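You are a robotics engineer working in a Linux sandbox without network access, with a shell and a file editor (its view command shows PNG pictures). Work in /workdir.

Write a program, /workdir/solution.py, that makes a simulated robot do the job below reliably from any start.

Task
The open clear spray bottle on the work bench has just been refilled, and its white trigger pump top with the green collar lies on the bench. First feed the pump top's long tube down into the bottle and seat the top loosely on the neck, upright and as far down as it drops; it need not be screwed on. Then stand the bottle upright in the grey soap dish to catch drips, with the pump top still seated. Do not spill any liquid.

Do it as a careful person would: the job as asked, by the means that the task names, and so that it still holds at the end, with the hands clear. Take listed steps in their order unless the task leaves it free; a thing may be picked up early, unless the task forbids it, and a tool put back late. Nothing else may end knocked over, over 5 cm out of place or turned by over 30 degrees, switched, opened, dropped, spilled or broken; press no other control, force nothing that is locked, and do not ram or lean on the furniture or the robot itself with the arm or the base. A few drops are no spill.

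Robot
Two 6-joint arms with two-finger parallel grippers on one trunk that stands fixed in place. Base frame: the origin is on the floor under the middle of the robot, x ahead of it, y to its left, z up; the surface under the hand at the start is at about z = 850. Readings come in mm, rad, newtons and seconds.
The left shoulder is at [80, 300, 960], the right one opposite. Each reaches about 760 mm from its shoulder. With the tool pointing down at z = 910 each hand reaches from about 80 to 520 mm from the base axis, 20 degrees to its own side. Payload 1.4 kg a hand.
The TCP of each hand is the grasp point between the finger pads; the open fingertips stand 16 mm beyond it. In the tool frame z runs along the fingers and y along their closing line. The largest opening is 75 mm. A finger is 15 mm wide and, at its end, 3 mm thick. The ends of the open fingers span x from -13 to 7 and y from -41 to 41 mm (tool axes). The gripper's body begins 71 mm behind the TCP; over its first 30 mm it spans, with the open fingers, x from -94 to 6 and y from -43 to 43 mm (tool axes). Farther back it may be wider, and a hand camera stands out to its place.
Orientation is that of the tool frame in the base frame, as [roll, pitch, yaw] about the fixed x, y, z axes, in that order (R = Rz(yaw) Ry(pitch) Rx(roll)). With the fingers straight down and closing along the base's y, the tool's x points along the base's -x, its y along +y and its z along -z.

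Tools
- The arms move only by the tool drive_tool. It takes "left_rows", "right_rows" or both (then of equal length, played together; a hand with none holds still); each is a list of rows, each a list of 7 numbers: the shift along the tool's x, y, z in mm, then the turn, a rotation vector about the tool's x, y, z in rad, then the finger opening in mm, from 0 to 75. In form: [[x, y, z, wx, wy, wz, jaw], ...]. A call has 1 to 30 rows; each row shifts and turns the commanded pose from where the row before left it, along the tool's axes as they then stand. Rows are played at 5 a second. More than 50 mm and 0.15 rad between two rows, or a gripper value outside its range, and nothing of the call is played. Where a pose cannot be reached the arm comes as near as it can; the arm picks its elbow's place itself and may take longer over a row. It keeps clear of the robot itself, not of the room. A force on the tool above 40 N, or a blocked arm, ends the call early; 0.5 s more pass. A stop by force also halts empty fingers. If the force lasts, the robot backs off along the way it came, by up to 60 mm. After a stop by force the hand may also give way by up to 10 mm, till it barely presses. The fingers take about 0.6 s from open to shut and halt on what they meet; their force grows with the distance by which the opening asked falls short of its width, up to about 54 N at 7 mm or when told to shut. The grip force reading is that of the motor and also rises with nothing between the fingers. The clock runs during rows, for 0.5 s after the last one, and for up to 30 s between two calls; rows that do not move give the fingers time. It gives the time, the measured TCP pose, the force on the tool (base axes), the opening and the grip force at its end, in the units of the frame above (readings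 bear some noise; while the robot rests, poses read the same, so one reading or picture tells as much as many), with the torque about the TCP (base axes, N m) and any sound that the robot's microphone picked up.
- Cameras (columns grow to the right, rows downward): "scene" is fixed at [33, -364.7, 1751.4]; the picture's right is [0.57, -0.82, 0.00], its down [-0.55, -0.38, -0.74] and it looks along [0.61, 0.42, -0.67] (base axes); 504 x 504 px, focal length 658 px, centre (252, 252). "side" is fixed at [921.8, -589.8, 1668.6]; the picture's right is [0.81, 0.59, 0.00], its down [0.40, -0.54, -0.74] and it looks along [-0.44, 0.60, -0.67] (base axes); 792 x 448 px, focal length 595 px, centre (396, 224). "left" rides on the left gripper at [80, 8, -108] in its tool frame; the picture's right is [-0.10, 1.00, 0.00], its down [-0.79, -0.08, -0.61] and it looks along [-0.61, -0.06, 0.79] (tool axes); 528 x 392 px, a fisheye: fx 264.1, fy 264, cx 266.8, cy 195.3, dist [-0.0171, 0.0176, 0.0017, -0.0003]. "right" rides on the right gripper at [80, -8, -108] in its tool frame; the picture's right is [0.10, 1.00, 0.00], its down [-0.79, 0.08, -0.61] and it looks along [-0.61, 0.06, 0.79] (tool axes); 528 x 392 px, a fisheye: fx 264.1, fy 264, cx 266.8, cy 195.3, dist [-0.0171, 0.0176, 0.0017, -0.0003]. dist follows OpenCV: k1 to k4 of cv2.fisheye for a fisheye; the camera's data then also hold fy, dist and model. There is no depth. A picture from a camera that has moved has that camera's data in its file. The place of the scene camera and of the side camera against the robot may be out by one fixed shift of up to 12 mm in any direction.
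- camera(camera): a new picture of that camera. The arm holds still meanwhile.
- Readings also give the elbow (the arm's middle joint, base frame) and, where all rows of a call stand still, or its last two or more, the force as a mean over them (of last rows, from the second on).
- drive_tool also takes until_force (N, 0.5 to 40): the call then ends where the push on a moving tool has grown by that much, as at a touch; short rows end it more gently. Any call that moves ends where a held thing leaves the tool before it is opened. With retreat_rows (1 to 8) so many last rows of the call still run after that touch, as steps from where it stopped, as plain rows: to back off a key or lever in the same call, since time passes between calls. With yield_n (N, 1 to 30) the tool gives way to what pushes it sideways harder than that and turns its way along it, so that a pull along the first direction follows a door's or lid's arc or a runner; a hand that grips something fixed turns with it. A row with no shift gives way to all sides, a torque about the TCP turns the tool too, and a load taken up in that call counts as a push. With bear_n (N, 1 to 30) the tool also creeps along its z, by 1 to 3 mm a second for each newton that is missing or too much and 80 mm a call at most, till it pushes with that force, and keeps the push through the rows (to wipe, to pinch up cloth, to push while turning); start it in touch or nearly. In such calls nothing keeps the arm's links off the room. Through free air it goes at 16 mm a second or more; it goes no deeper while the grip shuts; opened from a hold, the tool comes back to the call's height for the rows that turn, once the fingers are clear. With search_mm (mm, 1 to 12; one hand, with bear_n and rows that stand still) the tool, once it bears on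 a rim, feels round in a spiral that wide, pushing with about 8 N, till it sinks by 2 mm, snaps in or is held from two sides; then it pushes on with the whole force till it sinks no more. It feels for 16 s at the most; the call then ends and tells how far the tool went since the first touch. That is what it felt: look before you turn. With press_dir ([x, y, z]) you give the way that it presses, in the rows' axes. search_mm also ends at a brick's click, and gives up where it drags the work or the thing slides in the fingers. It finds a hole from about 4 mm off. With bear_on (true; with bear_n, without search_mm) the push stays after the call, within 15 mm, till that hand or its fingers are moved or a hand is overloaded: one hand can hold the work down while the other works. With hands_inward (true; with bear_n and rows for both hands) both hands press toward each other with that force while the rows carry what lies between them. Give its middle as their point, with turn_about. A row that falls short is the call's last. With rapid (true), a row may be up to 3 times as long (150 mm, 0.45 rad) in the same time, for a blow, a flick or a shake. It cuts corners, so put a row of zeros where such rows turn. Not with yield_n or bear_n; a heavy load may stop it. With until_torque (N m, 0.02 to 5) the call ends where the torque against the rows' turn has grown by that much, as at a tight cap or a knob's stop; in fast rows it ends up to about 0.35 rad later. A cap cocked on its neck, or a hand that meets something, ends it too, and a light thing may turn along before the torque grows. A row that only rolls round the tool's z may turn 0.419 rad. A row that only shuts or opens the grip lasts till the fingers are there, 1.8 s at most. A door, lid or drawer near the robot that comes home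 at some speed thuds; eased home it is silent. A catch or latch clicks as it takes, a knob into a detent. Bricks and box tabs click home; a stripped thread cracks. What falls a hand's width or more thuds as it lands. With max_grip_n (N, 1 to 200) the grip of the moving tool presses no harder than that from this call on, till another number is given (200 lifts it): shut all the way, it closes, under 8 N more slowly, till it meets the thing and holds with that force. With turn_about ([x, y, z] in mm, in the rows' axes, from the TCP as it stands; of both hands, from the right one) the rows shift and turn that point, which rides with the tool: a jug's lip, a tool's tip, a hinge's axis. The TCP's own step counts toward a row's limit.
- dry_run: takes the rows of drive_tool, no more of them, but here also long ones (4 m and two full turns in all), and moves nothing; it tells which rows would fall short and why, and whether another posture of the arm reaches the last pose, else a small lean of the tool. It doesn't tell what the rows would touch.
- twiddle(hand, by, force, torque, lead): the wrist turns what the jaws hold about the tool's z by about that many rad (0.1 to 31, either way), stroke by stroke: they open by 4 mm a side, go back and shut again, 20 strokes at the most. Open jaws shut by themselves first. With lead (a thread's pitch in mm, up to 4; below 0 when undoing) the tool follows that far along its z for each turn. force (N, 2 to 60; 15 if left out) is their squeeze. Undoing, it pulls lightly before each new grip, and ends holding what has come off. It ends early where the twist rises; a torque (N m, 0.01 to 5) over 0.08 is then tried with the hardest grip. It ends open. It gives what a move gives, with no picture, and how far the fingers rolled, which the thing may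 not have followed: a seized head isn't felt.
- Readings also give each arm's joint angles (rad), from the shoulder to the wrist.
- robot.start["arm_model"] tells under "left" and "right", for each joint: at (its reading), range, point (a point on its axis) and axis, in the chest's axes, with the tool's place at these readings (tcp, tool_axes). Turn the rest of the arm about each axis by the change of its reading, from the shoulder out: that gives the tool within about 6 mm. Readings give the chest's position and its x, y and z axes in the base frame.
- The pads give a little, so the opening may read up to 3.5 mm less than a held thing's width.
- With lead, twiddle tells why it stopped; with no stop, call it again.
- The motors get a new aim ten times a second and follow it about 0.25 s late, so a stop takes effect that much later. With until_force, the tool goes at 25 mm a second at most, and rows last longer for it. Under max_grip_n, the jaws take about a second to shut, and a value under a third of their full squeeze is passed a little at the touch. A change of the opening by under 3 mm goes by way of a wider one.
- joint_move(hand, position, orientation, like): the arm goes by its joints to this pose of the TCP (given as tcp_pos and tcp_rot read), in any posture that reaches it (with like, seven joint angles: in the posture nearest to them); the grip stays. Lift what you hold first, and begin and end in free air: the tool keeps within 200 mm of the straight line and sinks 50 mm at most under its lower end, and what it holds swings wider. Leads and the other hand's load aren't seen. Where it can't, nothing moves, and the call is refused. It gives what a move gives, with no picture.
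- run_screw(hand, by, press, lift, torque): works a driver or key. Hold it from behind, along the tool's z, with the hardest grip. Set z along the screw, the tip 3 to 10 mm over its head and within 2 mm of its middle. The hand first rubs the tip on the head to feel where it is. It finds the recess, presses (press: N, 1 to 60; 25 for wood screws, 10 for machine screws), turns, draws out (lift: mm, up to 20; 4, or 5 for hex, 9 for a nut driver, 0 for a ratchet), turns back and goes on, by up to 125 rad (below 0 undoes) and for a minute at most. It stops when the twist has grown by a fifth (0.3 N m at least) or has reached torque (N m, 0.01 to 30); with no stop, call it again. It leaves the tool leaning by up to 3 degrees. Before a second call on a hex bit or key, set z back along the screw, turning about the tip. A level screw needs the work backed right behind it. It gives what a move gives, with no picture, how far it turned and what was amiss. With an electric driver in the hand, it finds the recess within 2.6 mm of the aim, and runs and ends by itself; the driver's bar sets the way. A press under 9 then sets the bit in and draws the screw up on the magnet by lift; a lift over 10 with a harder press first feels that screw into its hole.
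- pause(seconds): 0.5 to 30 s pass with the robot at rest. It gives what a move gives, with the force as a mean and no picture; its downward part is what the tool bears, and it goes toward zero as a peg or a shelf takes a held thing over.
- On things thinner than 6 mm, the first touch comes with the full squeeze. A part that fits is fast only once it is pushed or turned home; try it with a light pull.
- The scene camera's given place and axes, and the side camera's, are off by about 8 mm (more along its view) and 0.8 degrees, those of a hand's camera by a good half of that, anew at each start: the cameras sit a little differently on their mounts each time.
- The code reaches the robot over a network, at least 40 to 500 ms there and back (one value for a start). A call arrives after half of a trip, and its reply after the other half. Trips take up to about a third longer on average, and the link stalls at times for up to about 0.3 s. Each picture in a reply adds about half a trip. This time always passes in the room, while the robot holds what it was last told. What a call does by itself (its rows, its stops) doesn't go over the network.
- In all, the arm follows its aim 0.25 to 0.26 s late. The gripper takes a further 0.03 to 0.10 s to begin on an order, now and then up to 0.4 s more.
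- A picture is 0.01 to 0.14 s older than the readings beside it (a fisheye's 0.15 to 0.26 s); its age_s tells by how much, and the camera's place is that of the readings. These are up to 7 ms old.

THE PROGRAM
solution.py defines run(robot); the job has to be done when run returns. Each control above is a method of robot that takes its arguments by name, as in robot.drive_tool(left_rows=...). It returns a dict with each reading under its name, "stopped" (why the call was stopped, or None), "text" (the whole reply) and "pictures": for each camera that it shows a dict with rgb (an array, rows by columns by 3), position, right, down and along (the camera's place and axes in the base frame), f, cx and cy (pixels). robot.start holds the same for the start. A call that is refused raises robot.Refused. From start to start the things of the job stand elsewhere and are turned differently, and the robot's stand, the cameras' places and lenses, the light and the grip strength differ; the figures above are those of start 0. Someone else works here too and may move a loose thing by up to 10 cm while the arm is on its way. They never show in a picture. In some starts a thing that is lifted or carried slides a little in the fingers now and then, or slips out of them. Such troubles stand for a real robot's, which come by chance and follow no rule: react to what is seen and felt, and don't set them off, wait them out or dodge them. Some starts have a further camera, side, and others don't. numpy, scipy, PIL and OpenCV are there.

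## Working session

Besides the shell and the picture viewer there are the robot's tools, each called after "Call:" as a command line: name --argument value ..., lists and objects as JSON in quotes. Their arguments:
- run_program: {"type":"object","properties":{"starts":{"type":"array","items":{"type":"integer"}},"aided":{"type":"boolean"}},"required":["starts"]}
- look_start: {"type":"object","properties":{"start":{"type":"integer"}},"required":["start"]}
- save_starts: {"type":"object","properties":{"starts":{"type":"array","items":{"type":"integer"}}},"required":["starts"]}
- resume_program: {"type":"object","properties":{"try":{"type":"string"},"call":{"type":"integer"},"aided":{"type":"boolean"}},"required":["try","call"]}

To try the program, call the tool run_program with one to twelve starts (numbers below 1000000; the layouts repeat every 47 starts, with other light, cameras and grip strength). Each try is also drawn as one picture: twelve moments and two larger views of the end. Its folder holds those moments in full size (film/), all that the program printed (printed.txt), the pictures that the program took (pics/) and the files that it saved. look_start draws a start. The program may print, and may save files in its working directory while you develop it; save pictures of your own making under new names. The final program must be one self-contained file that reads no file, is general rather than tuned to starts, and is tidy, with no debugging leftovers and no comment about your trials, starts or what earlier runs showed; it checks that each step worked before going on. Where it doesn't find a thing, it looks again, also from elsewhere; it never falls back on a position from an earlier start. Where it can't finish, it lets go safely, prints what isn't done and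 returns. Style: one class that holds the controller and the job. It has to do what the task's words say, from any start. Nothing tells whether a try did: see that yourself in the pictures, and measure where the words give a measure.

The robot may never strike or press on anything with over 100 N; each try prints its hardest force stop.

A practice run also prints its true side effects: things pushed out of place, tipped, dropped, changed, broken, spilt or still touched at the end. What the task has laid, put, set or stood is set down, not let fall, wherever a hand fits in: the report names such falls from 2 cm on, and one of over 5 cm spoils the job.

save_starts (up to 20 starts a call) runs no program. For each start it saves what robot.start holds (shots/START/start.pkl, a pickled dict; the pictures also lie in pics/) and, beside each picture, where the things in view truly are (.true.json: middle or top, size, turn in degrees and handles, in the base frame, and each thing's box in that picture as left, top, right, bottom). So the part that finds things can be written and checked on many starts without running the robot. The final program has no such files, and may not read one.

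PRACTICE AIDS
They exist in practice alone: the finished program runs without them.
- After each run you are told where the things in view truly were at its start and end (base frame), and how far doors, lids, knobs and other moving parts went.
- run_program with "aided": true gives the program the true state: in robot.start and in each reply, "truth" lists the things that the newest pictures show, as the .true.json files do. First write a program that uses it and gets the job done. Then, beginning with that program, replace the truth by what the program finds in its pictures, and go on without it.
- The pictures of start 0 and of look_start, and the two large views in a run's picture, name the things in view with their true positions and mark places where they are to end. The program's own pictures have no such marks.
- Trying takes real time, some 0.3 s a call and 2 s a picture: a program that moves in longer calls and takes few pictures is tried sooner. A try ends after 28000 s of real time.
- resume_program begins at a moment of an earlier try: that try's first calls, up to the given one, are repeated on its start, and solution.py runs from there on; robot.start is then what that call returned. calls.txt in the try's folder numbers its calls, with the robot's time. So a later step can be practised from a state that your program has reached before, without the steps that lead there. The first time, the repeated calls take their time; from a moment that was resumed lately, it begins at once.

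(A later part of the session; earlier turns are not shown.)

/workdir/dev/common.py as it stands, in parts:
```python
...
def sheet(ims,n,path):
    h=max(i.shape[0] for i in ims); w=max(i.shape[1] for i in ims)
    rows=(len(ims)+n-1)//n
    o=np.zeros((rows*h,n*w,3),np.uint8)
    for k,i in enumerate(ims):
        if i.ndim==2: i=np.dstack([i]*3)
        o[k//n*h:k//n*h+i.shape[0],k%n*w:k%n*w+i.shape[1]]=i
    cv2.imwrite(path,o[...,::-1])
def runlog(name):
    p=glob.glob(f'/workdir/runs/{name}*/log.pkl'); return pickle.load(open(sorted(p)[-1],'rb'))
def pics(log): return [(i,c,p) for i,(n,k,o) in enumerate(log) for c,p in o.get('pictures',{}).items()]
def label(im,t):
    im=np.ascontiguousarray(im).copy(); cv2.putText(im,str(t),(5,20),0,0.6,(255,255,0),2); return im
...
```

```bash
cd /workdir/dev; ls -la . parts; cat parts/10_head.py; cat parts/20_arm.py
```

```text
.:
total 5064
drwxr-xr-x 3 agent agent    4096 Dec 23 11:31 .
drwxr-xr-x 7 agent agent    4096 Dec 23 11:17 ..
-rw-r--r-- 1 agent agent  339853 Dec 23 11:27 a.png
-rw-r--r-- 1 agent agent 4769491 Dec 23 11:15 b.png
-rw-r--r-- 1 agent agent    4291 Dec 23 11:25 base.py
-rw-r--r-- 1 agent agent    7375 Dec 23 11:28 calib.py
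-rw-r--r-- 1 agent agent    3466 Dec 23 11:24 common.py
-rw-r--r-- 1 agent agent    1604 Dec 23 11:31 devwrap.py
-rw-r--r-- 1 agent agent    1122 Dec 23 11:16 e1.py
-rw-r--r-- 1 agent agent    2105 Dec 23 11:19 e2.py
-rw-r--r-- 1 agent agent     668 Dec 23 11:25 e3.py
-rw-r--r-- 1 agent agent    3675 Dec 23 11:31 e4.py
drwxr-xr-x 2 agent agent    4096 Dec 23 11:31 parts
-rw-r--r-- 1 agent agent     542 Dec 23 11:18 t1.py
-rw-r--r-- 1 agent agent    1475 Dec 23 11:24 t2.py
-rw-r--r-- 1 agent agent     681 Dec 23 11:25 t3.py
-rw-r--r-- 1 agent agent    1624 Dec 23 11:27 t4.py

parts:
total 32
drwxr-xr-x 2 agent agent  4096 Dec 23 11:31 .
drwxr-xr-x 3 agent agent  4096 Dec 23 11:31 ..
-rw-r--r-- 1 agent agent  1283 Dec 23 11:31 10_head.py
-rw-r--r-- 1 agent agent 16902 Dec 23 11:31 20_arm.py
"""Seat a trigger pump top on its spray bottle, then stand the bottle in the soap dish.

Poses are 4 x 4 matrices in the base frame, in mm. A "read" pose is what the motors
report; all other poses are true ones, corrected by a calibration from the hand cameras.
"""
import cv2
import numpy as np
from scipy import ndimage
from scipy.spatial.transform import Rotation

BENCH = 850.0
UP = np.array([0.0, 0.0, 1.0])
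SIDE = {"left": 1.0, "right": -1.0}
OTHER = {"left": "right", "right": "left"}

# The arm: links from the shoulder out, the wrist in the tool frame, and the joints' ranges.
LINKS = np.array([264.0, 252.3, 74.0])
WRIST = np.array([-44.0, 0.0, -166.4])
JOINT_LOW = np.array([-1.6, -1.53, 0.2, -1.29, -1.53, -2.06])
JOINT_HIGH = np.array([1.6, 2.05, 2.8, 1.77, 1.53, 2.06])
FINGERTIPS = np.array([[6.2, -39.2, 16.0], [6.2, 39.2, 16.0]])
OPEN = 75.0

# Places of the right camera, mirrored for the left: position, heading, pitch and roll.
CALIBRATION_LOOKS = [
    ((220, -440, 1100), 20, 42, 0), ((200, -430, 1250), 5, 40, -40),
    ((170, -300, 1270), 20, 34, 0), ((250, -250, 1300), 15, 25, 50),
    ((260, -170, 1200), 25, 45, 40), ((230, -130, 1080), -15, 35, 0),
    ((220, -220, 1130), 10, 35, -50), ((240, -135, 1170), 0, 58, 0),
    ((230, -270, 1185), 20, 60, 0)]


class SprayBottleJob:
    """The controller and the job."""

    def __init__(self, robot):
        self.robot = robot
        self.reading = robot.start
        self.command = {hand: self.read_pose(hand) for hand in SIDE}
        self.jaw = {hand: OPEN for hand in SIDE}
        self.start_joints = {hand: self.joints(hand, self.read_pose(hand)) for hand in SIDE}
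        self.joint_error = {hand: np.zeros(6) for hand in SIDE}
        self.base_error = {hand: np.zeros(3) for hand in SIDE}
        self.mount_error = {hand: np.eye(4) for hand in SIDE}
        self.unblocked = {}
        self.random = np.random.default_rng(0)

    # ---------------------------------------------------------------- geometry

    @staticmethod
    def frame(position=(0, 0, 0), turn=(0, 0, 0)):
        """The pose with this position and rotation vector."""
        pose = np.eye(4)
        pose[:3, :3] = cv2.Rodrigues(np.array(turn, float))[0]
        pose[:3, 3] = position
        return pose

    @staticmethod
    def aimed(position, heading, pitch, roll=0.0):
        """A tool pose whose fingers point along a heading, pitched down and rolled (degrees)."""
        pose = np.eye(4)
        pose[:3, :3] = Rotation.from_euler("ZYZ", [heading, 90 + pitch, roll], True).as_matrix()
        pose[:3, 3] = position
        return pose

    @staticmethod
    def shifted(pose, shift):
        pose = pose.copy()
        pose[:3, 3] += shift
        return pose

    @staticmethod
    def placed(pose, points):
        return np.asarray(points, float) @ pose[:3, :3].T + pose[:3, 3]

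    @staticmethod
    def turn_of(pose):
        return Rotation.from_matrix(pose[:3, :3]).as_rotvec()

    @staticmethod
    def heading_of(vector):
        return np.degrees(np.arctan2(vector[1], vector[0]))

    def apart(self, a, b):
        """The distance and the angle between two poses."""
        step = np.linalg.inv(a) @ b
        return np.linalg.norm(step[:3, 3]), np.linalg.norm(self.turn_of(step))

    # -------------------------------------------------------------- kinematics

    @staticmethod
    def arm_root(hand):
        return np.array([60.0, 300.0 * SIDE[hand], 960.0])

    def joints(self, hand, read):
        """Joint angles of a read pose; out of reach, the elbow comes out straight."""
        wrist = self.placed(read, WRIST) - self.arm_root(hand)
        swing = np.arctan2(wrist[1], wrist[0])
        axes = self.frame(turn=(0, 0, -swing)) @ read
        lean = (np.arctan2(axes[0, 2], axes[2, 2]) + 1) % (2 * np.pi) - 1
        upper, fore, last = LINKS
        out = np.hypot(wrist[0], wrist[1]) - 20 - last * np.sin(lean)
        rise = wrist[2] - last * np.cos(lean)
        cosine = np.clip((out**2 + rise**2 - upper**2 - fore**2) / (2 * upper * fore), -1, 1)
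        elbow = np.arccos(cosine)
        shoulder = np.arctan2(out, rise) - np.arctan2(fore * np.sin(elbow), upper + fore * cosine)
        return np.array([swing, shoulder, elbow, lean - shoulder - elbow,
                         np.arcsin(np.clip(axes[1, 2], -1, 1)), np.arctan2(axes[1, 0], axes[1, 1])])

    def arm_points(self, hand, joints):
        """The elbow, the joint after it and the wrist."""
        leans = np.cumsum(joints[1:4])
        out = 20 + np.cumsum(LINKS * np.sin(leans))
        return self.arm_root(hand) + np.column_stack(
            [out * np.cos(joints[0]), out * np.sin(joints[0]), np.cumsum(LINKS * np.cos(leans))])

    def forward(self, hand, joints):
        """The read pose of these joint angles."""
        pose = (self.frame(self.arm_points(hand, joints)[2], (0, 0, joints[0]))
                @ self.frame(turn=(0, joints[1:4].sum(), 0))
                @ self.frame(turn=(-joints[4], 0, 0)) @ self.frame(turn=(0, 0, joints[5])))
        return self.shifted(pose, -pose[:3, :3] @ WRIST)

    def pose_at(self, hand, joints):
        """The true pose at these read joint angles."""
        return self.shifted(self.forward(hand, joints + self.joint_error[hand]),
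                            self.base_error[hand])

    def joints_for(self, hand, pose):
        """The read joint angles at which the tool truly has this pose."""
        return (self.joints(hand, self.shifted(pose, -self.base_error[hand]))
                - self.joint_error[hand])

    def slack(self, hand, *poses):
        """How far the tightest joint stays from its end; negative if a pose is out of reach."""
        joints = np.array([self.joints_for(hand, pose) for pose in poses])
        return np.minimum(joints - JOINT_LOW, JOINT_HIGH - joints).min()

    def read_pose(self, hand):
        turn = Rotation.from_euler("xyz", self.reading[hand + "_tcp_rot"]).as_rotvec()
        return self.frame(self.reading[hand + "_tcp_pos"], turn)

    def pose(self, hand):
        return self.pose_at(hand, self.joints(hand, self.read_pose(hand)))

    def gap(self, hand):
        return self.reading[hand + "_finger_gap"]

    def bearing(self, hand, point):
        return self.heading_of(np.asarray(point[:2]) - self.arm_root(hand)[:2])

    def eye_pose(self, hand, eye, heading, pitch, roll=0.0):
        """The tool pose that puts the hand's camera at this place."""
        return self.aimed(eye, heading, pitch, roll) @ self.frame((-80, -8 * SIDE[hand], 108))

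    def mirrored_look(self, hand, look):
        (x, y, z), heading, pitch, roll = look
        sign = -SIDE[hand]
        return self.eye_pose(hand, (x, sign * y, z), sign * heading, pitch, sign * roll)

    # ------------------------------------------------------------------ motion

    def line(self, start, end, step, turn):
        """Poses along a straight line, at most so many mm and rad apart."""
        distance, angle = self.apart(start, end)
        count = int(max(distance / step, angle / turn)) + 1
        whole_turn = self.turn_of(np.linalg.inv(start) @ end)
        return [self.shifted(start @ self.frame(turn=whole_turn * part),
                             (end[:3, 3] - start[:3, 3]) * part)
                for part in np.arange(1, count + 1) / count]

    def arc(self, hand, start, end, step=45.0, turn=0.14):
        """Read poses along a straight line between two sets of joint angles."""
        probes = [self.forward(hand, joints) for joints in np.linspace(start, end, 13)]
        distance, angle = np.max([self.apart(a, b) for a, b in zip(probes, probes[1:])], axis=0)
        count = int(12 * max(distance / step, angle / turn)) + 1
        return [self.forward(hand, joints) for joints in np.linspace(start, end, count + 1)[1:]]

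    def drive(self, paths, rest=1, **options):
        """Play read poses for one or both hands. Returns why it ended early, or None."""
        count = max(len(path) for path in paths.values()) + rest
        for first in range(0, count, 30):
            rows = {hand + "_rows": [] for hand in paths}
            for hand, path in paths.items():
                for index in range(first, min(first + 30, count)):
                    pose = path[index] if index < len(path) else self.command[hand]
                    step = np.linalg.inv(self.command[hand]) @ pose
                    row = [*step[:3, 3], *self.turn_of(step), self.jaw[hand]]
                    rows[hand + "_rows"].append([float(value) for value in row])
                    self.command[hand] = pose
            self.reading = self.robot.drive_tool(**rows, **options)
            trouble = self.reading["stopped"]
            if not trouble and "out of reach" in self.reading["text"]:
                trouble = "out of reach"
            for hand in paths:
                distance, angle = self.apart(self.command[hand], self.read_pose(hand))
                if trouble or distance > 30 or angle > 0.12:
                    self.command[hand] = self.read_pose(hand)
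            if trouble:
                return trouble
        return None

    def slide(self, hand, goal, step=15.0, turn=0.06, **options):
        """Go straight to a pose, allowing for how far the soft joints now trail their command."""
        lag = self.joints(hand, self.command[hand]) - self.joints(hand, self.read_pose(hand))
        joints = np.clip(self.joints_for(hand, goal) + lag, JOINT_LOW, JOINT_HIGH)
        path = self.line(self.command[hand], self.forward(hand, joints), step, turn)
        return self.drive({hand: path}, **options)

    def settle(self, hand, goal, within=1.5, step=15.0, tries=4):
        """Go straight to a pose and correct until the tool is there."""
        for _ in range(tries):
            self.slide(hand, goal, step)
            distance, angle = self.apart(self.pose(hand), goal)
            if distance < within and angle < 0.015:
                return

    def set_jaw(self, hand, opening, **options):
        self.jaw[hand] = float(opening)
        self.drive({hand: []}, rest=2, **options)

    # ----------------------------------------------------------------- cameras

    def look(self, hand):
        """A new picture of a hand's camera, with the camera's true pose."""
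        view = dict(self.robot.camera(camera=hand)["pictures"][hand])
        axes = Rotation.from_matrix(np.column_stack([view["right"], view["down"], view["along"]]))
        read = self.read_pose(hand)
        view.update(hand=hand, joints=self.joints(hand, read), gap=self.gap(hand),
                    mount=np.linalg.inv(read) @ self.frame(view["position"], axes.as_rotvec()))
        view["pose"] = self.camera_pose(view)
        return view

    def look_with_both(self, look):
        self.drive({hand: self.arc(hand, self.joints(hand, self.command[hand]),
                                   self.joints_for(hand, self.mirrored_look(hand, look)))
                    for hand in SIDE})
        return [self.look(hand) for hand in SIDE]

    def camera_pose(self, view, play=0.0):
        hand = view["hand"]
        return self.pose_at(hand, view["joints"] + play) @ view["mount"] @ self.mount_error[hand]

    @staticmethod
    def stretch(view, angle):
        return 1 + sum(k * angle ** (2 * i + 2) for i, k in enumerate(view["dist"]))

    def project(self, view, points):
        """Pixels of points in a fisheye picture."""
        local = (np.asarray(points, float) - view["pose"][:3, 3]) @ view["pose"][:3, :3]
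        radius = np.hypot(local[..., 0], local[..., 1]) + 1e-9
        angle = np.arctan2(radius, local[..., 2])
        scale = (angle * self.stretch(view, np.minimum(angle, 1.5)) / radius)[..., None]
        return local[..., :2] * scale * [view["f"], view["fy"]] + [view["cx"], view["cy"]]

    # ------------------------------------------------------------- calibration

    def find_gripper(self, views):
        """Mask the gripper, which is dark in all of a hand's pictures, and return its tips."""
        stack = np.array([cv2.GaussianBlur(view["rgb"].max(2).astype(np.float32), (0, 0), 0.6)
                          for view in views])
        steady = np.median(stack / np.percentile(stack, 70, axis=(1, 2), keepdims=True), axis=0)
        view = views[0]
        dark = cv2.morphologyEx(np.uint8(steady < 0.6), cv2.MORPH_CLOSE, np.ones((15, 15)))
        self.unblocked[view["hand"]] = 1 - cv2.dilate(dark, np.ones((7, 7)))
        tips = []
        for guess in self.project({**view, "pose": view["mount"]}, FINGERTIPS):
            left, top = guess.astype(int) - 25
            patch = cv2.resize(steady[top:top + 60, left:left + 50], None, fx=4, fy=4,
                               interpolation=cv2.INTER_CUBIC)
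            labels, _ = ndimage.label(patch < np.percentile(patch, [3, 70]).mean())
            rows, columns = np.nonzero(labels == 1 + np.bincount(labels.ravel())[1:].argmax())
            apex = columns[rows <= rows.min() + 5].mean()
            tips.append([left + (apex + 0.5) / 4 - 0.5, top + rows.min() / 4 - 0.5])
        return np.array(tips)

    def features(self, view):
        """Rays (camera axes) and descriptors of keypoints, found in an upright panorama."""
        def direction(column, row):
            around, up = column / 330 - 1.5, row / 330 - 1.3
            return np.stack([np.cos(up) * np.cos(around), np.cos(up) * np.sin(around),
                             np.sin(up)], axis=-1)

        rays = direction(*np.meshgrid(np.arange(990), np.arange(660)))
        pixels = self.project(view, view["pose"][:3, 3] + rays).astype(np.float32)
        grey = cv2.GaussianBlur(view["rgb"].mean(2), (0, 0), 0.7)
        grey = np.uint8(np.clip(grey * 140 / np.percentile(grey, 70), 0, 255))
        panorama = cv2.remap(grey, pixels, None, cv2.INTER_CUBIC, borderMode=cv2.BORDER_REPLICATE)
        mask = cv2.remap(self.unblocked[view["hand"]], pixels, None, cv2.INTER_NEAREST)
        sift = cv2.SIFT_create(nfeatures=900, contrastThreshold=0.015, enable_precise_upscale=True)
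        found = sift.detect(panorama, cv2.erode(mask, np.ones((13, 13))))
        upright = {key.pt: cv2.KeyPoint(*key.pt, key.size, 0, key.response, key.octave)
                   for key in found if key.size < 14}
        keys, descriptors = sift.compute(panorama, list(upright.values()))
        if len(keys) < 2:
            return np.zeros((2, 3)), np.zeros((2, 128))
        rays = direction(*np.array([key.pt for key in keys]).T) @ view["pose"][:3, :3]
        return rays, np.sqrt(descriptors / descriptors.sum(1, keepdims=True))

    def match_features(self, views):
        """For each match between two pictures: their two indices and the two rays."""
        features = [self.features(view) for view in views]
        pairs, rays = [], []
        for i, (rays_i, descriptors_i) in enumerate(features):
            for j, (rays_j, descriptors_j) in enumerate(features[:i]):
                distance = np.sqrt(np.maximum(2 - 2 * descriptors_i @ descriptors_j.T, 0))
                partner, ranked = distance.argmin(1), np.sort(distance, axis=1)
                good = ((distance.argmin(0)[partner] == np.arange(len(partner)))
                        & (ranked[:, 0] < np.minimum(0.75 * ranked[:, 1], 0.35)))
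                pairs += [(i, j)] * good.sum()
                rays += zip(rays_i[good], rays_j[partner[good]])
        return np.array(pairs), np.array(rays)

    def set_errors(self, errors):
        """Adopt joint offsets and camera mount errors. The TCP reads true at the start pose."""
        for hand, values in zip(SIDE, errors.reshape(2, 12)):
            start = self.start_joints[hand]
            self.joint_error[hand] = values[:6]
            self.mount_error[hand] = self.frame(values[6:9], values[9:])
            self.base_error[hand] = (self.forward(hand, start)
                                     - self.forward(hand, start + values[:6]))[:3, 3]

    def calibrate(self, views):
        """Find the errors with which rays to the same features meet and the fingertips fit."""
        own = {hand: [view for view in views if view["hand"] == hand] for hand in SIDE}
        tips = {hand: self.find_gripper(own[hand]) for hand in SIDE}
        pairs, rays = self.match_features(views)
        count = len(pairs)
        arm = np.r_[np.radians([0.2, 0.2, 0.2, 3, 3, 3]), 3, 3, 6, np.radians([0.4, 0.4, 0.4])]
        play = np.radians([0.12, 0.06, 0.06, 0.06, 0.06, 0.06])
        spread = np.r_[arm, arm, np.tile(play, len(views))]

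        def misfit(scaled):
            errors = scaled * spread
            self.set_errors(errors[:24])
            poses = np.array([self.camera_pose(view, wobble) for view, wobble
                              in zip(views, errors[24:].reshape(-1, 6))])[pairs]
            world = np.einsum("nkij,nkj->nki", poses[..., :3, :3], rays)
            normals = np.cross((poses[:, 1, :3, 3] - poses[:, 0, :3, 3])[:, None], world)
            skew = (normals[:, 0] * world[:, 1]).sum(1) / np.linalg.norm(normals, axis=(1, 2))
            parts = [skew * views[0]["f"]]
            for hand, (view, *_) in own.items():
                mounted = {**view, "pose": view["mount"] @ self.mount_error[hand]}
                parts.append((self.project(mounted, FINGERTIPS) - tips[hand]).ravel())
            return np.concatenate(parts)

        scaled, unit = np.zeros(len(spread)), np.eye(len(spread))
        for tolerance in (15, 6, 3, 1.5, 0.8, 0.5, 0.5):
            residual = misfit(scaled)
            slope = np.column_stack([misfit(scaled + 0.01 * axis) - residual for axis in unit]) * 100
            step = np.zeros(len(spread))
            for _ in range(5):
                trust = 1 / (1 + ((residual + slope @ step)[:count] / tolerance) ** 2)
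                weighted = slope.T * np.r_[trust / max(tolerance, 0.7) ** 2, np.full(8, 11.0)]
                step = -np.linalg.solve(weighted @ slope + unit, weighted @ residual + scaled)
            scaled += step
        agreeing = (np.abs(misfit(scaled)[:count]) < 1).sum()
        for view, wobble in zip(views, (scaled * spread)[24:].reshape(-1, 6)):
            view["pose"] = self.camera_pose(view, wobble)
        return agreeing
```

```bash
cd /workdir/dev; cat devwrap.py; cat e4.py; cat common.py
```

```text
import pickle as _pickle, sys as _sys, traceback as _tb
np.set_printoptions(suppress=True, linewidth=200, precision=1)
class Proxy:
    def __init__(s, r):
        s._r = r; s.start = r.start; s.Refused = r.Refused; s.log = [('start', {}, r.start)]; s.t = {}; s._up(r.start); s.f = open('dbg.txt', 'w')
    def _up(s, o):
        s.t.update({a['name']: a for a in o.get('truth') or []})
    def note(s, *a): print(len(s.log) - 1, *a, file=s.f, flush=True)
    def __getattr__(s, n):
        def f(**k):
            o = getattr(s._r, n)(**k); s.log.append((n, k, o)); s._up(o)
            ex = [l for l in o['text'].split('\n') if not l.startswith(('left_', 'right_', 'chest', 'clock', 'right joints', 'left joints', 'taken'))]
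            if ex or o.get('stopped'): s.note('   !!', o.get('stopped'), ex)
            return o
        return f
    def top(s):
        t = s.t; x = np.array(t['spray nozzle']['axis']); y = np.array(t['trigger']['axis'])
        loc = np.array([[0, 0, 0], [40.6, 0, 120.3], [29.9, 0, 112.2], [47.6, 0, 120.3]])
        w = np.array([t['spray head']['centre'], t['spray nozzle']['pivot'], t['trigger']['pivot'], t['spray nozzle']['centre']])
        R = Rotation.align_vectors(np.vstack([w - w.mean(0), 100 * x, 100 * y]), np.vstack([loc - loc.mean(0), [100, 0, 0], [0, 100, 0]]))[0]
        return SprayBottleJob.frame(w.mean(0) + R.apply([-4, 0, 83] - loc.mean(0)), R.as_rotvec())
    def save(s): _pickle.dump(s.log, open('log.pkl', 'wb'))
def run(robot):
    r = Proxy(robot)
    try: main(r)
    except Exception: r.note(_tb.format_exc()); raise
    finally: r.save()
def main(r):
    j = SprayBottleJob(r); F = j.frame; inv = np.linalg.inv
    def go(h, T): j.drive({h: j.arc(h, j.joints(h, j.command[h]), j.joints_for(h, T))}); r.note('go', h, j.slack(h, T), j.apart(j.pose(h), T))
    j.drive({h: j.line(j.command[h], j.shifted(j.command[h], (-40, 0, 100)), 40, .1) for h in SIDE}, rest=0)
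    V = sum([j.look_with_both(l) for l in CALIBRATION_LOOKS], [])
    r.note('cal', j.calibrate(V), {h: np.degrees(j.joint_error[h]) for h in SIDE})
    B = np.array(r.t['spray bottle']['centre']); B[2] = BENCH; D = np.array(r.t['soap dish']['centre'])
    for hd, pt in ((-45, 50), (5, 50)):
        go('left', j.aimed(D, hd, pt + 10) @ F((-50, 0, -90))); j.look('left')
    for hd, pt, back, z in ((-65, 25, 140, 120), (-25, 25, 140, 120)):
        go('left', j.aimed(B + z * UP, hd, pt) @ F((0, 0, -back))); j.look('left')
    go('left', j.mirrored_look('left', CALIBRATION_LOOKS[-1]))
    top = r.top(); G = top @ F(turn=(0, np.pi / 2, 0)) @ F((0, 0, 8))
    go('right', G @ F((0, 0, -80))); j.look('right')
    j.settle('right', G); r.note('grasp', j.apart(j.pose('right'), G)); j.look('right')
    j.set_jaw('right', 0); j.slide('right', G @ F((0, 0, -70))); j.look('right')
    r.note('in hand', (inv(j.pose('right')) @ r.top())[:3].ravel())
    hd = j.bearing('right', B)
    go('right', j.aimed((380, -300, 1250), hd, 30, 40))
    go('right', j.aimed((400, -250, 1335), hd, 0))
    j.settle('right', j.aimed(B + 485 * UP, hd + 10, 0))
    go('left', j.eye_pose('left', B + 215 * UP - 200 * np.array([np.cos(-1.1), np.sin(-1.1), 0]), -63, 12)); j.look('left'); j.look('right')
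    held = inv(j.pose('right')) @ r.top(); r.note('in hand', held[:3].ravel())
    def at(z, dx=0, dy=0): return F(B + z * UP, (0, 0, np.radians(hd + 10))) @ F((dx, dy, 0)) @ inv(held)
    def rep(n): b = r.t['spray bottle']; r.note(n, 'top', r.top()[:3, 3] - B, r.top()[:3, 2] * 57, 'tool', (j.pose('right') @ held)[:3, 3] - B, 'bottle', b['centre'] - B, b['tilt'], 'F', j.reading['right_force'])
    for z, dx in ((466, -5), (440, -4), (350, -1), (280, 0), (255, 0)):
        j.settle('right', at(z, dx), 1.0); rep(z); j.look('left'); j.look('right')
    for dx, dy in ((0, 0), (2, 0), (-2, 0), (0, 2), (0, -2), (4, 0), (0, -4), (0, 0)):
        B = np.array(r.t['spray bottle']['centre']); B[2] = BENCH
        j.settle('right', at(255, dx, dy), 0.7, tries=6); rep(('above', dx, dy))
        for z in (249, 243, 236, 230, 226):
            j.slide('right', at(z, dx, dy), 4); rep(z)
            if (j.pose('right') @ held)[2, 3] - BENCH > z + 8: break
        j.look('left'); j.look('right')
    j.set_jaw('right', 50); rep('open'); j.look('left'); j.look('right')
    j.slide('right', j.pose('right') @ F((0, 0, -90))); rep('back'); j.set_jaw('right', 75); j.look('left'); j.look('right')
    go('right', j.mirrored_look('right', CALIBRATION_LOOKS[-1]))
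    G = j.aimed(B + 180 * UP, -55, 10) @ F((0, 0, 5))
    go('left', G @ F((0, 0, -80))); j.look('left'); j.settle('left', G); j.look('left'); j.set_jaw('left', 0); rep('grip'); r.note(j.gap('left'))
    j.slide('left', j.shifted(G, 40 * UP), 8); rep('lift'); r.note(j.pose('left')[:3, 3] - G[:3, 3]); j.look('left'); j.look('right')
    P = j.aimed([D[0], D[1], BENCH + 220], -55, 10) @ F((0, 0, 5))
    j.settle('left', P); B = np.array([D[0], D[1], BENCH]); rep('over'); j.look('left'); j.look('right')
    for z in (20, 28, 31, 34, 37):
        j.slide('left', j.shifted(P, -z * UP), 5); rep('down'); r.note(j.pose('left')[:3, 3] - P[:3, 3], j.reading['left_force'])
    j.set_jaw('left', 75); rep('open'); j.slide('left', j.pose('left') @ F((0, 0, -120))); rep('back'); j.look('left'); j.look('right')
import pickle, json, glob, os, numpy as np, cv2
def starts(): return sorted(int(os.path.basename(p)) for p in glob.glob('/workdir/shots/*') if os.path.exists(p+'/start.pkl'))
def load(s): return pickle.load(open(f'/workdir/shots/{s}/start.pkl','rb'))
def truth(s,cam='scene'): return {t['name']:t for t in json.load(open(f'/workdir/shots/{s}/pics/000_{cam}.true.json'))['things']}
def sheet(ims,n,path):
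    h=max(i.shape[0] for i in ims); w=max(i.shape[1] for i in ims)
    rows=(len(ims)+n-1)//n
    o=np.zeros((rows*h,n*w,3),np.uint8)
    for k,i in enumerate(ims):
        if i.ndim==2: i=np.dstack([i]*3)
        o[k//n*h:k//n*h+i.shape[0],k%n*w:k%n*w+i.shape[1]]=i
    cv2.imwrite(path,o[...,::-1])
def runlog(name):
    p=glob.glob(f'/workdir/runs/{name}*/log.pkl'); return pickle.load(open(sorted(p)[-1],'rb'))
def pics(log): return [(i,c,p) for i,(n,k,o) in enumerate(log) for c,p in o.get('pictures',{}).items()]
def label(im,t):
    im=np.ascontiguousarray(im).copy(); cv2.putText(im,str(t),(5,20),0,0.6,(255,255,0),2); return im
from scipy.spatial.transform import Rotation as Rot
from scipy.optimize import least_squares
def camR(p): 
    return Rot.from_matrix(np.array([p['right'],p['down'],p['along']]).T).as_matrix()
def proj(p,X,R=None,t=None):
    R=camR(p) if R is None else R; t=p['position'] if t is None else t
    c=(np.asarray(X,float)-t)@R
    if 'dist' in p:
        r=np.hypot(c[...,0],c[...,1])+1e-9; th=np.arctan2(r,c[...,2]); k=p['dist']
        d=th*(1+k[0]*th**2+k[1]*th**4+k[2]*th**6+k[3]*th**8)/r
    else: d=1/c[...,2]
    return np.stack([p['cx']+p['f']*d*c[...,0],p['cy']+p.get('fy',p['f'])*d*c[...,1]],-1)
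def rectify(p,o,a,b,ar,br,s,R=None,t=None,grid=10):
    A,B=np.meshgrid(np.arange(ar[0],ar[1],1/s),np.arange(br[1],br[0],-1/s))
    u=proj(p,np.asarray(o)+A[...,None]*np.asarray(a)+B[...,None]*np.asarray(b),R,t).astype(np.float32)
    im=cv2.remap(p['rgb'],u[...,0],u[...,1],cv2.INTER_CUBIC)
    if grid:
        for x in range(int(np.ceil(ar[0]/grid))*grid,ar[1],grid):
            cv2.putText(im,str(x),(int((x-ar[0])*s)-8,10),0,0.3,(255,0,0))
            for y in range(int(np.ceil(br[0]/grid))*grid,br[1],grid):
                cv2.circle(im,(int((x-ar[0])*s),int((br[1]-y)*s)),1,(255,0,0),-1)
        for y in range(int(np.ceil(br[0]/grid))*grid,br[1],grid): cv2.putText(im,str(y),(0,int((br[1]-y)*s)+3),0,0.3,(255,0,0))
    return im
def fk(m,q,full=False):
    R=np.eye(3); t=np.zeros(3); ax=[];pt=[]
    for j in (0,1,3,4,5,6):
        a=np.array(m['axis'][j]); a/=np.linalg.norm(a); p=np.array(m['point'][j])+[0,0,960]
        ax.append(R@a); pt.append(R@p+t)
        Rj=Rot.from_rotvec(a*(q[j]-m['at'][j])).as_matrix()
        t=t+R@(p-Rj@p); R=R@Rj
    P=R@(np.array(m['tcp'])+[0,0,960])+t; RR=R@np.array(m['tool_axes']).T
    return (P,RR,np.array(ax),np.array(pt)) if full else (P,RR)
def toppose(t):
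    x = np.array(t['spray nozzle']['axis']); y = np.array(t['trigger']['axis'])
    loc=np.array([[0,0,0],[40.6,0,120.3],[29.9,0,112.2],[47.6,0,120.3]])
    w=np.array([t['spray head']['centre'],t['spray nozzle']['pivot'],t['trigger']['pivot'],t['spray nozzle']['centre']])
    R=Rot.align_vectors(np.vstack([w-w.mean(0),100*x,100*y]),np.vstack([loc-loc.mean(0),[100,0,0],[0,100,0]]))[0].as_matrix()
    return w.mean(0)+R@([-4,0,83]-loc.mean(0)),R
def tcp(o,h): return np.array(o[h+'_tcp_pos']),Rot.from_euler('xyz',o[h+'_tcp_rot']).as_matrix()
np.set_printoptions(suppress=True,linewidth=200,precision=2)
```

```bash
cd /workdir; cut -c1-220 runs/007_start88/dbg.txt | head -120; ls runs/007_start88; nproc; free -g
```

```text
28 cal 1578 {'left': array([ 0. ,  0.6,  0.1,  1.2, -0.5,  1.9]), 'right': array([ 0.1, -0. ,  0.1, -3.9, -0. ,  0.9])}
29 go left -0.08305613805201978 (np.float64(4.42568715565523), np.float64(0.011603449866641507))
31 go left -0.10417992157686168 (np.float64(6.778515874821018), np.float64(0.01223736287172422))
33 go left 0.9885881647046504 (np.float64(5.930230255603855), np.float64(0.01994104891888796))
35 go left 0.6399137780611246 (np.float64(5.560735431596172), np.float64(0.014718119996410565))
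37 go left 0.17124457416647676 (np.float64(6.122324829933924), np.float64(0.007173663617194712))
38 go right -0.0003464650524456214 (np.float64(3.7763931567691786), np.float64(0.011809780600559382))
43 grasp (np.float64(3.2469306790908177), np.float64(0.008622501088659706))
47 in hand [  0.4  -0.   -0.9  -3.    0.    1.   -0.   -0.7   0.9  -0.    0.4 -11.6]
48 go right 0.2936675169990379 (np.float64(6.766114741074169), np.float64(0.02495994119704276))
49 go right 0.9791219064137056 (np.float64(4.739757612391797), np.float64(0.01753672073212925))
53 go left 1.01130032734198 (np.float64(6.314217594384906), np.float64(0.011534050073740499))
55 in hand [  0.4  -0.   -0.9  -2.7   0.    1.   -0.    3.2   0.9  -0.    0.4 -15.6]
58 466 top [ -5.7  -0.3 473.3] [ 9.9  5.6 55.9] tool [ -5.2  -2.4 466. ] bottle [  0.   0. 119.] 0 F [0.8, 0.7, -1.5]
63 440 top [ -5.2  -0.1 458.7] [ 7.4  4.4 56.4] tool [ -3.8  -2.3 440.4] bottle [  0.   0. 119.] 0 F [4.7, 2.6, 3.3]
69 350 top [ -3.2   0.5 407.4] [ 0.7  0.8 57. ] tool [ -0.6  -0.1 346.9] bottle [  0.   0. 119.] 0 F [-2.0, -0.8, -1.1]
73 280 top [  0.5  -0.2 281.8] [ 0.  -0.1 57. ] tool [  0.2  -0.1 280.4] bottle [  0.   0. 119.] 0 F [-0.5, 0.6, 1.5]
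76 255 top [  0.7  -0.1 268. ] [-1.6 -1.  57. ] tool [  0.3   0.2 255.1] bottle [  0.   0. 119.] 0 F [0.3, 0.2, 2.3]
79 ('above', 0, 0) top [  0.5  -0.2 256.5] [-0.  -0.1 57. ] tool [  0.3   0.2 255. ] bottle [  0.   0. 119.] 0 F [0.9, 0.4, 0.9]
80 249 top [  0.6  -0.2 252.9] [-0.6 -0.2 57. ] tool [  0.3   0.  251.1] bottle [  0.   0. 119.] 0 F [0.8, -0.1, 1.3]
81 243 top [ -1.8  -0.9 253. ] [-1.7 -0.5 57. ] tool [ -1.9  -0.6 251.2] bottle [ -1.   0. 119.] 0 F [-0.3, 0.2, 2.6]
89 ('above', 2, 0) top [  2.8  -0.4 256.8] [ 0.1 -0.1 57. ] tool [  1.9   0.9 255.5] bottle [  1.   0. 119.] 0 F [-0.8, 0.0, 0.6]
90 249 top [  3.1  -1.4 257.5] [-0.5 -0.3 57. ] tool [  2.1   0.5 256.3] bottle [  1.   0. 119.] 0 F [-0.5, -0.8, 1.3]
91 243 top [  1.4  -1.9 253. ] [-1.2 -0.6 57. ] tool [  0.1   0.2 250.8] bottle [  1.   0. 119.] 0 F [-0.9, -0.6, 3.1]
92 236 top [  0.3  -1.6 253.1] [-2.8 -1.  56.9] tool [ -0.6   0.4 250.5] bottle [  1.   0. 119.] 0 F [-0.3, -0.5, 4.7]
100 ('above', -2, 0) top [ -0.7  -1.4 252.4] [ 1.2 -0.1 57. ] tool [ -1.6   0.  250.8] bottle [  0.   0. 119.] 0 F [0.1, -0.2, -0.2]
101 249 top [ -1.1  -1.4 253.8] [ 0.2 -0.1 57. ] tool [ -1.5  -0.4 252.1] bottle [  0.   0. 119.] 0 F [-2.2, -0.7, 1.8]
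102 243 top [ -1.6  -1.7 252.8] [-1.2 -0.5 57. ] tool [ -2.4  -0.6 250.5] bottle [  0.   0. 119.] 0 F [0.5, 0.0, 3.0]
103 236 top [ -2.3  -2.3 252.8] [-3.3 -1.1 56.9] tool [ -3.2  -0.6 250.8] bottle [  0.   0. 119.] 0 F [1.2, 0.7, 4.0]
111 ('above', 0, 2) top [ -0.2   1.1 254.9] [ 0.1  0.  57. ] tool [ -0.9   3.  253.2] bottle [  0.   0. 119.] 0 F [0.5, -0.9, 2.9]
112 249 top [ -0.2   1.1 252.6] [ 0. -0. 57.] tool [ -0.9   1.9 250.7] bottle [  0.   0. 119.] 0 F [0.5, 0.0, 3.0]
113 243 top [ -2.8   0.6 253.1] [-1.7 -0.3 57. ] tool [ -3.2   1.8 250.8] bottle [ -1.   0. 119.] 0 F [0.0, 0.9, 3.2]
114 236 top [ -2.9   0.4 253. ] [-2.9 -1.  56.9] tool [ -2.8   0.7 250.5] bottle [ -1.   0. 119.] 0 F [-1.2, 1.1, 4.5]
122 ('above', 0, -2) top [  1.5  -2.4 254.8] [ 0.6 -0.3 57. ] tool [  1.1  -3.  253.1] bottle [  1.   0. 119.] 0 F [0.1, 0.8, -1.7]
123 249 top [  1.1  -2.2 252.3] [-0.4 -0.2 57. ] tool [  1.3  -2.3 250.8] bottle [  1.   0. 119.] 0 F [0.3, 0.8, 0.6]
124 243 top [ -0.6  -2.9 252.9] [-0.9 -0.6 57. ] tool [ -1.1  -2.3 250.5] bottle [  1.   0. 119.] 0 F [-0.2, -0.8, 3.2]
125 236 top [ -1.2  -3.1 253.2] [-2.7 -0.9 56.9] tool [ -1.5  -2.5 250.2] bottle [  1.   0. 119.] 0 F [-0.1, -0.3, 3.2]
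133 ('above', 4, 0) top [  4.2   2.5 253.5] [ 1.   0.4 57. ] tool [  4.    2.5 251.3] bottle [ -1.   0. 119.] 0 F [-1.4, 0.5, 0.7]
134 249 top [  3.8   2.3 252.6] [ 0.   0.1 57. ] tool [  3.6   2.5 250.9] bottle [ -1.   0. 119.] 0 F [-0.2, -0.5, 1.9]
135 243 top [  2.4   1.8 253. ] [-0.9 -0.3 57. ] tool [  2.4   2.2 250.7] bottle [ -1.   0. 119.] 0 F [0.7, 1.1, 2.2]
136 236 top [  1.5   1.1 252.9] [-1.9 -0.5 57. ] tool [  1.2   2.3 250.1] bottle [ -1.   0. 119.] 0 F [0.7, 0.8, 4.4]
144 ('above', 0, -4) top [  2.1  -4.  253. ] [ 2.1  0.6 57. ] tool [  1.9  -4.6 250.8] bottle [  0.   0. 119.] 0 F [-0.2, 0.4, -0.4]
145 249 top [  1.9  -5.2 255. ] [ 1.7  0.4 57. ] tool [  1.2  -4.  253.1] bottle [  0.   0. 119.] 0 F [1.2, 0.0, 1.1]
146 243 top [  1.1  -5.2 252.4] [-0.2 -0.1 57. ] tool [  0.7  -4.1 250.1] bottle [  0.   0. 119.] 0 F [-0.3, 0.5, 2.8]
147 236 top [  0.7  -5.4 253.2] [-1.5 -0.3 57. ] tool [  0.7  -4.7 249.8] bottle [  0.   0. 119.] 0 F [-0.5, 0.9, 2.6]
155 ('above', 0, 0) top [  0.1   0.9 253.3] [ 1.8  1.2 57. ] tool [ -0.3   1.7 251.3] bottle [  0.   0. 119.] 0 F [-2.9, -1.2, 0.2]
156 249 top [  0.6  -0.  253.9] [ 0.9  0.6 57. ] tool [  0.1   1.6 252.1] bottle [  0.   0. 119.] 0 F [-0.9, -0.2, 1.5]
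157 243 top [  0.5  -1.5 252.7] [ 0.2  0.3 57. ] tool [  0.1  -0.4 250.3] bottle [  0.   0. 119.] 0 F [-0.5, 0.3, 2.7]
158 236 top [ -2.3  -2.4 253. ] [-1.9 -0.3 57. ] tool [ -2.4  -1.8 250.1] bottle [ -1.  -1. 119.] 1 F [1.9, 0.6, 3.9]
161 open top [ -1.7  -2.2 238.1] [ 5.3 -1.5 56.7] tool [ -1.5  -0.9 240.3] bottle [  0.   0. 119.] 0 F [-0.8, 0.2, 2.1]
164 back top [ -1.7  -2.2 238.1] [ 5.3 -1.5 56.7] tool [-64.  -36.9 139. ] bottle [  0.   0. 119.] 0 F [1.0, 1.7, 1.9]
168 go right 0.08860550373458342 (np.float64(4.034452884324598), np.float64(0.01644838547271155))
169 go left 0.9551673633402027 (np.float64(5.997933314361458), np.float64(0.005810137446617058))
174 grip top [ -2.6  -2.1 236.5] [-0.1 -0.  57. ] tool [-191.9  -80.9  292.9] bottle [  0.   0. 119.] 0 F [0.0, -1.1, -1.2]
174 39.6
175 lift top [ -4.   -1.9 238.2] [ 3.4 -3.7 56.8] tool [-191.9  -80.9  293. ] bottle [ -9.   6. 122.] 6 F [-0.6, -1.6, -2.6]
175 [-3.5  2.5  2.8]
181 over top [ -32.5 -110.7  246.8] [-12.2 -40.1  38.7] tool [-249.2 -326.6  293.3] bottle [ -2.  -2. 165.] 1 F [0.2, -0.1, -1.5]
184 down top [ -32.8 -110.8  242.9] [-12.5 -39.3  39.3] tool [-249.2 -326.6  293.4] bottle [ -1.  -2. 158.] 2 F [-0.5, -1.2, -1.3]
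184 [-0.1  0.  -5.4] [-5.6, 0.7, -1.0]
185 down top [ -30.2 -111.2  230.7] [-13.1 -38.3  40.1] tool [-249.2 -326.6  293.4] bottle [  1.  -1. 135.] 0 F [0.6, -0.7, -2.1]
185 [  2.1  -1.1 -28.1] [0.0, 0.1, -0.4]
186 down top [ -30.9 -111.3  228.7] [-13.1 -38.   40.4] tool [-249.3 -326.5  293.5] bottle [ -1.  -1. 131.] 0 F [0.2, 0.0, -2.0]
186 [  1.1   0.2 -31.9] [0.9, -0.6, -0.7]
187 down top [ -31.5 -111.9  228.9] [-13.  -37.8  40.7] tool [-249.3 -326.5  293.5] bottle [ -1.  -2. 131.] 1 F [0.3, -0.2, -1.0]
187 [  0.5  -0.1 -32.4] [-0.1, 0.9, -0.2]
188 down top [ -31.2 -111.9  227.7] [-13.2 -37.6  40.7] tool [-249.3 -326.5  293.6] bottle [  0.  -2. 129.] 1 F [0.1, -0.3, -1.7]
188 [  0.9  -0.2 -34.3] [-1.1, 0.0, 0.2]
189 open top [ -29.1 -112.3  227.6] [-13.5 -37.7  40.6] tool [-249.3 -326.5  293.6] bottle [  3.  -4. 128.] 0 F [0.0, 0.2, -0.9]
190 back top [ -29.1 -112.3  227.6] [-13.5 -37.7  40.6] tool [-249.2 -326.4  293.9] bottle [  3.  -4. 128.] 0 F [0.2, -0.1, -1.9]
calls.txt
dbg.txt
film
film.png
log.pkl
pics
printed.txt
solution.py
2
               total        used        free      shared  buff/cache   available
Mem:               3           0           2           0           0           3
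Swap:              0           0           0
```

```bash
cd /workdir/dev; cat > t5.py <<'E'
from common import *
L=runlog('007_start41'); P=pics(L)
print(len(P),[(i,c) for i,c,p in P])
Q=[(i,c,p) for i,c,p in P if c in('left','right')][20:36]
sheet([label(p['rgb'][::-1,::-1],f'{i} {c}') for i,c,p in Q],4,'a.png')
E
python3 t5.py
```

```text
69 [(0, 'scene'), (0, 'right'), (0, 'left'), (0, 'side'), (3, 'left'), (4, 'right'), (6, 'left'), (7, 'right'), (9, 'left'), (10, 'right'), (12, 'left'), (13, 'right'), (15, 'left'), (16, 'right'), (18, 'left'), (19, 'right'), (21, 'left'), (22, 'right'), (24, 'left'), (25, 'right'), (27, 'left'), (28, 'right'), (30, 'left'), (32, 'left'), (34, 'left'), (36, 'left'), (39, 'right'), (44, 'right'), (47, 'right'), (55, 'left'), (56, 'right'), (61, 'left'), (62, 'right'), (66, 'left'), (67, 'right'), (69, 'left'), (70, 'right'), (73, 'left'), (74, 'right'), (78, 'left'), (79, 'right'), (83, 'left'), (84, 'right'), (93, 'left'), (94, 'right'), (106, 'left'), (107, 'right'), (115, 'left'), (116, 'right'), (127, 'left'), (128, 'right'), (136, 'left'), (137, 'right'), (149, 'left'), (150, 'right'), (158, 'left'), (159, 'right'), (161, 'left'), (162, 'right'), (165, 'left'), (166, 'right'), (169, 'left'), (172, 'left'), (175, 'left'), (176, 'right'), (181, 'left'), (182, 'right'), (190, 'left'), (191, 'right')]
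```

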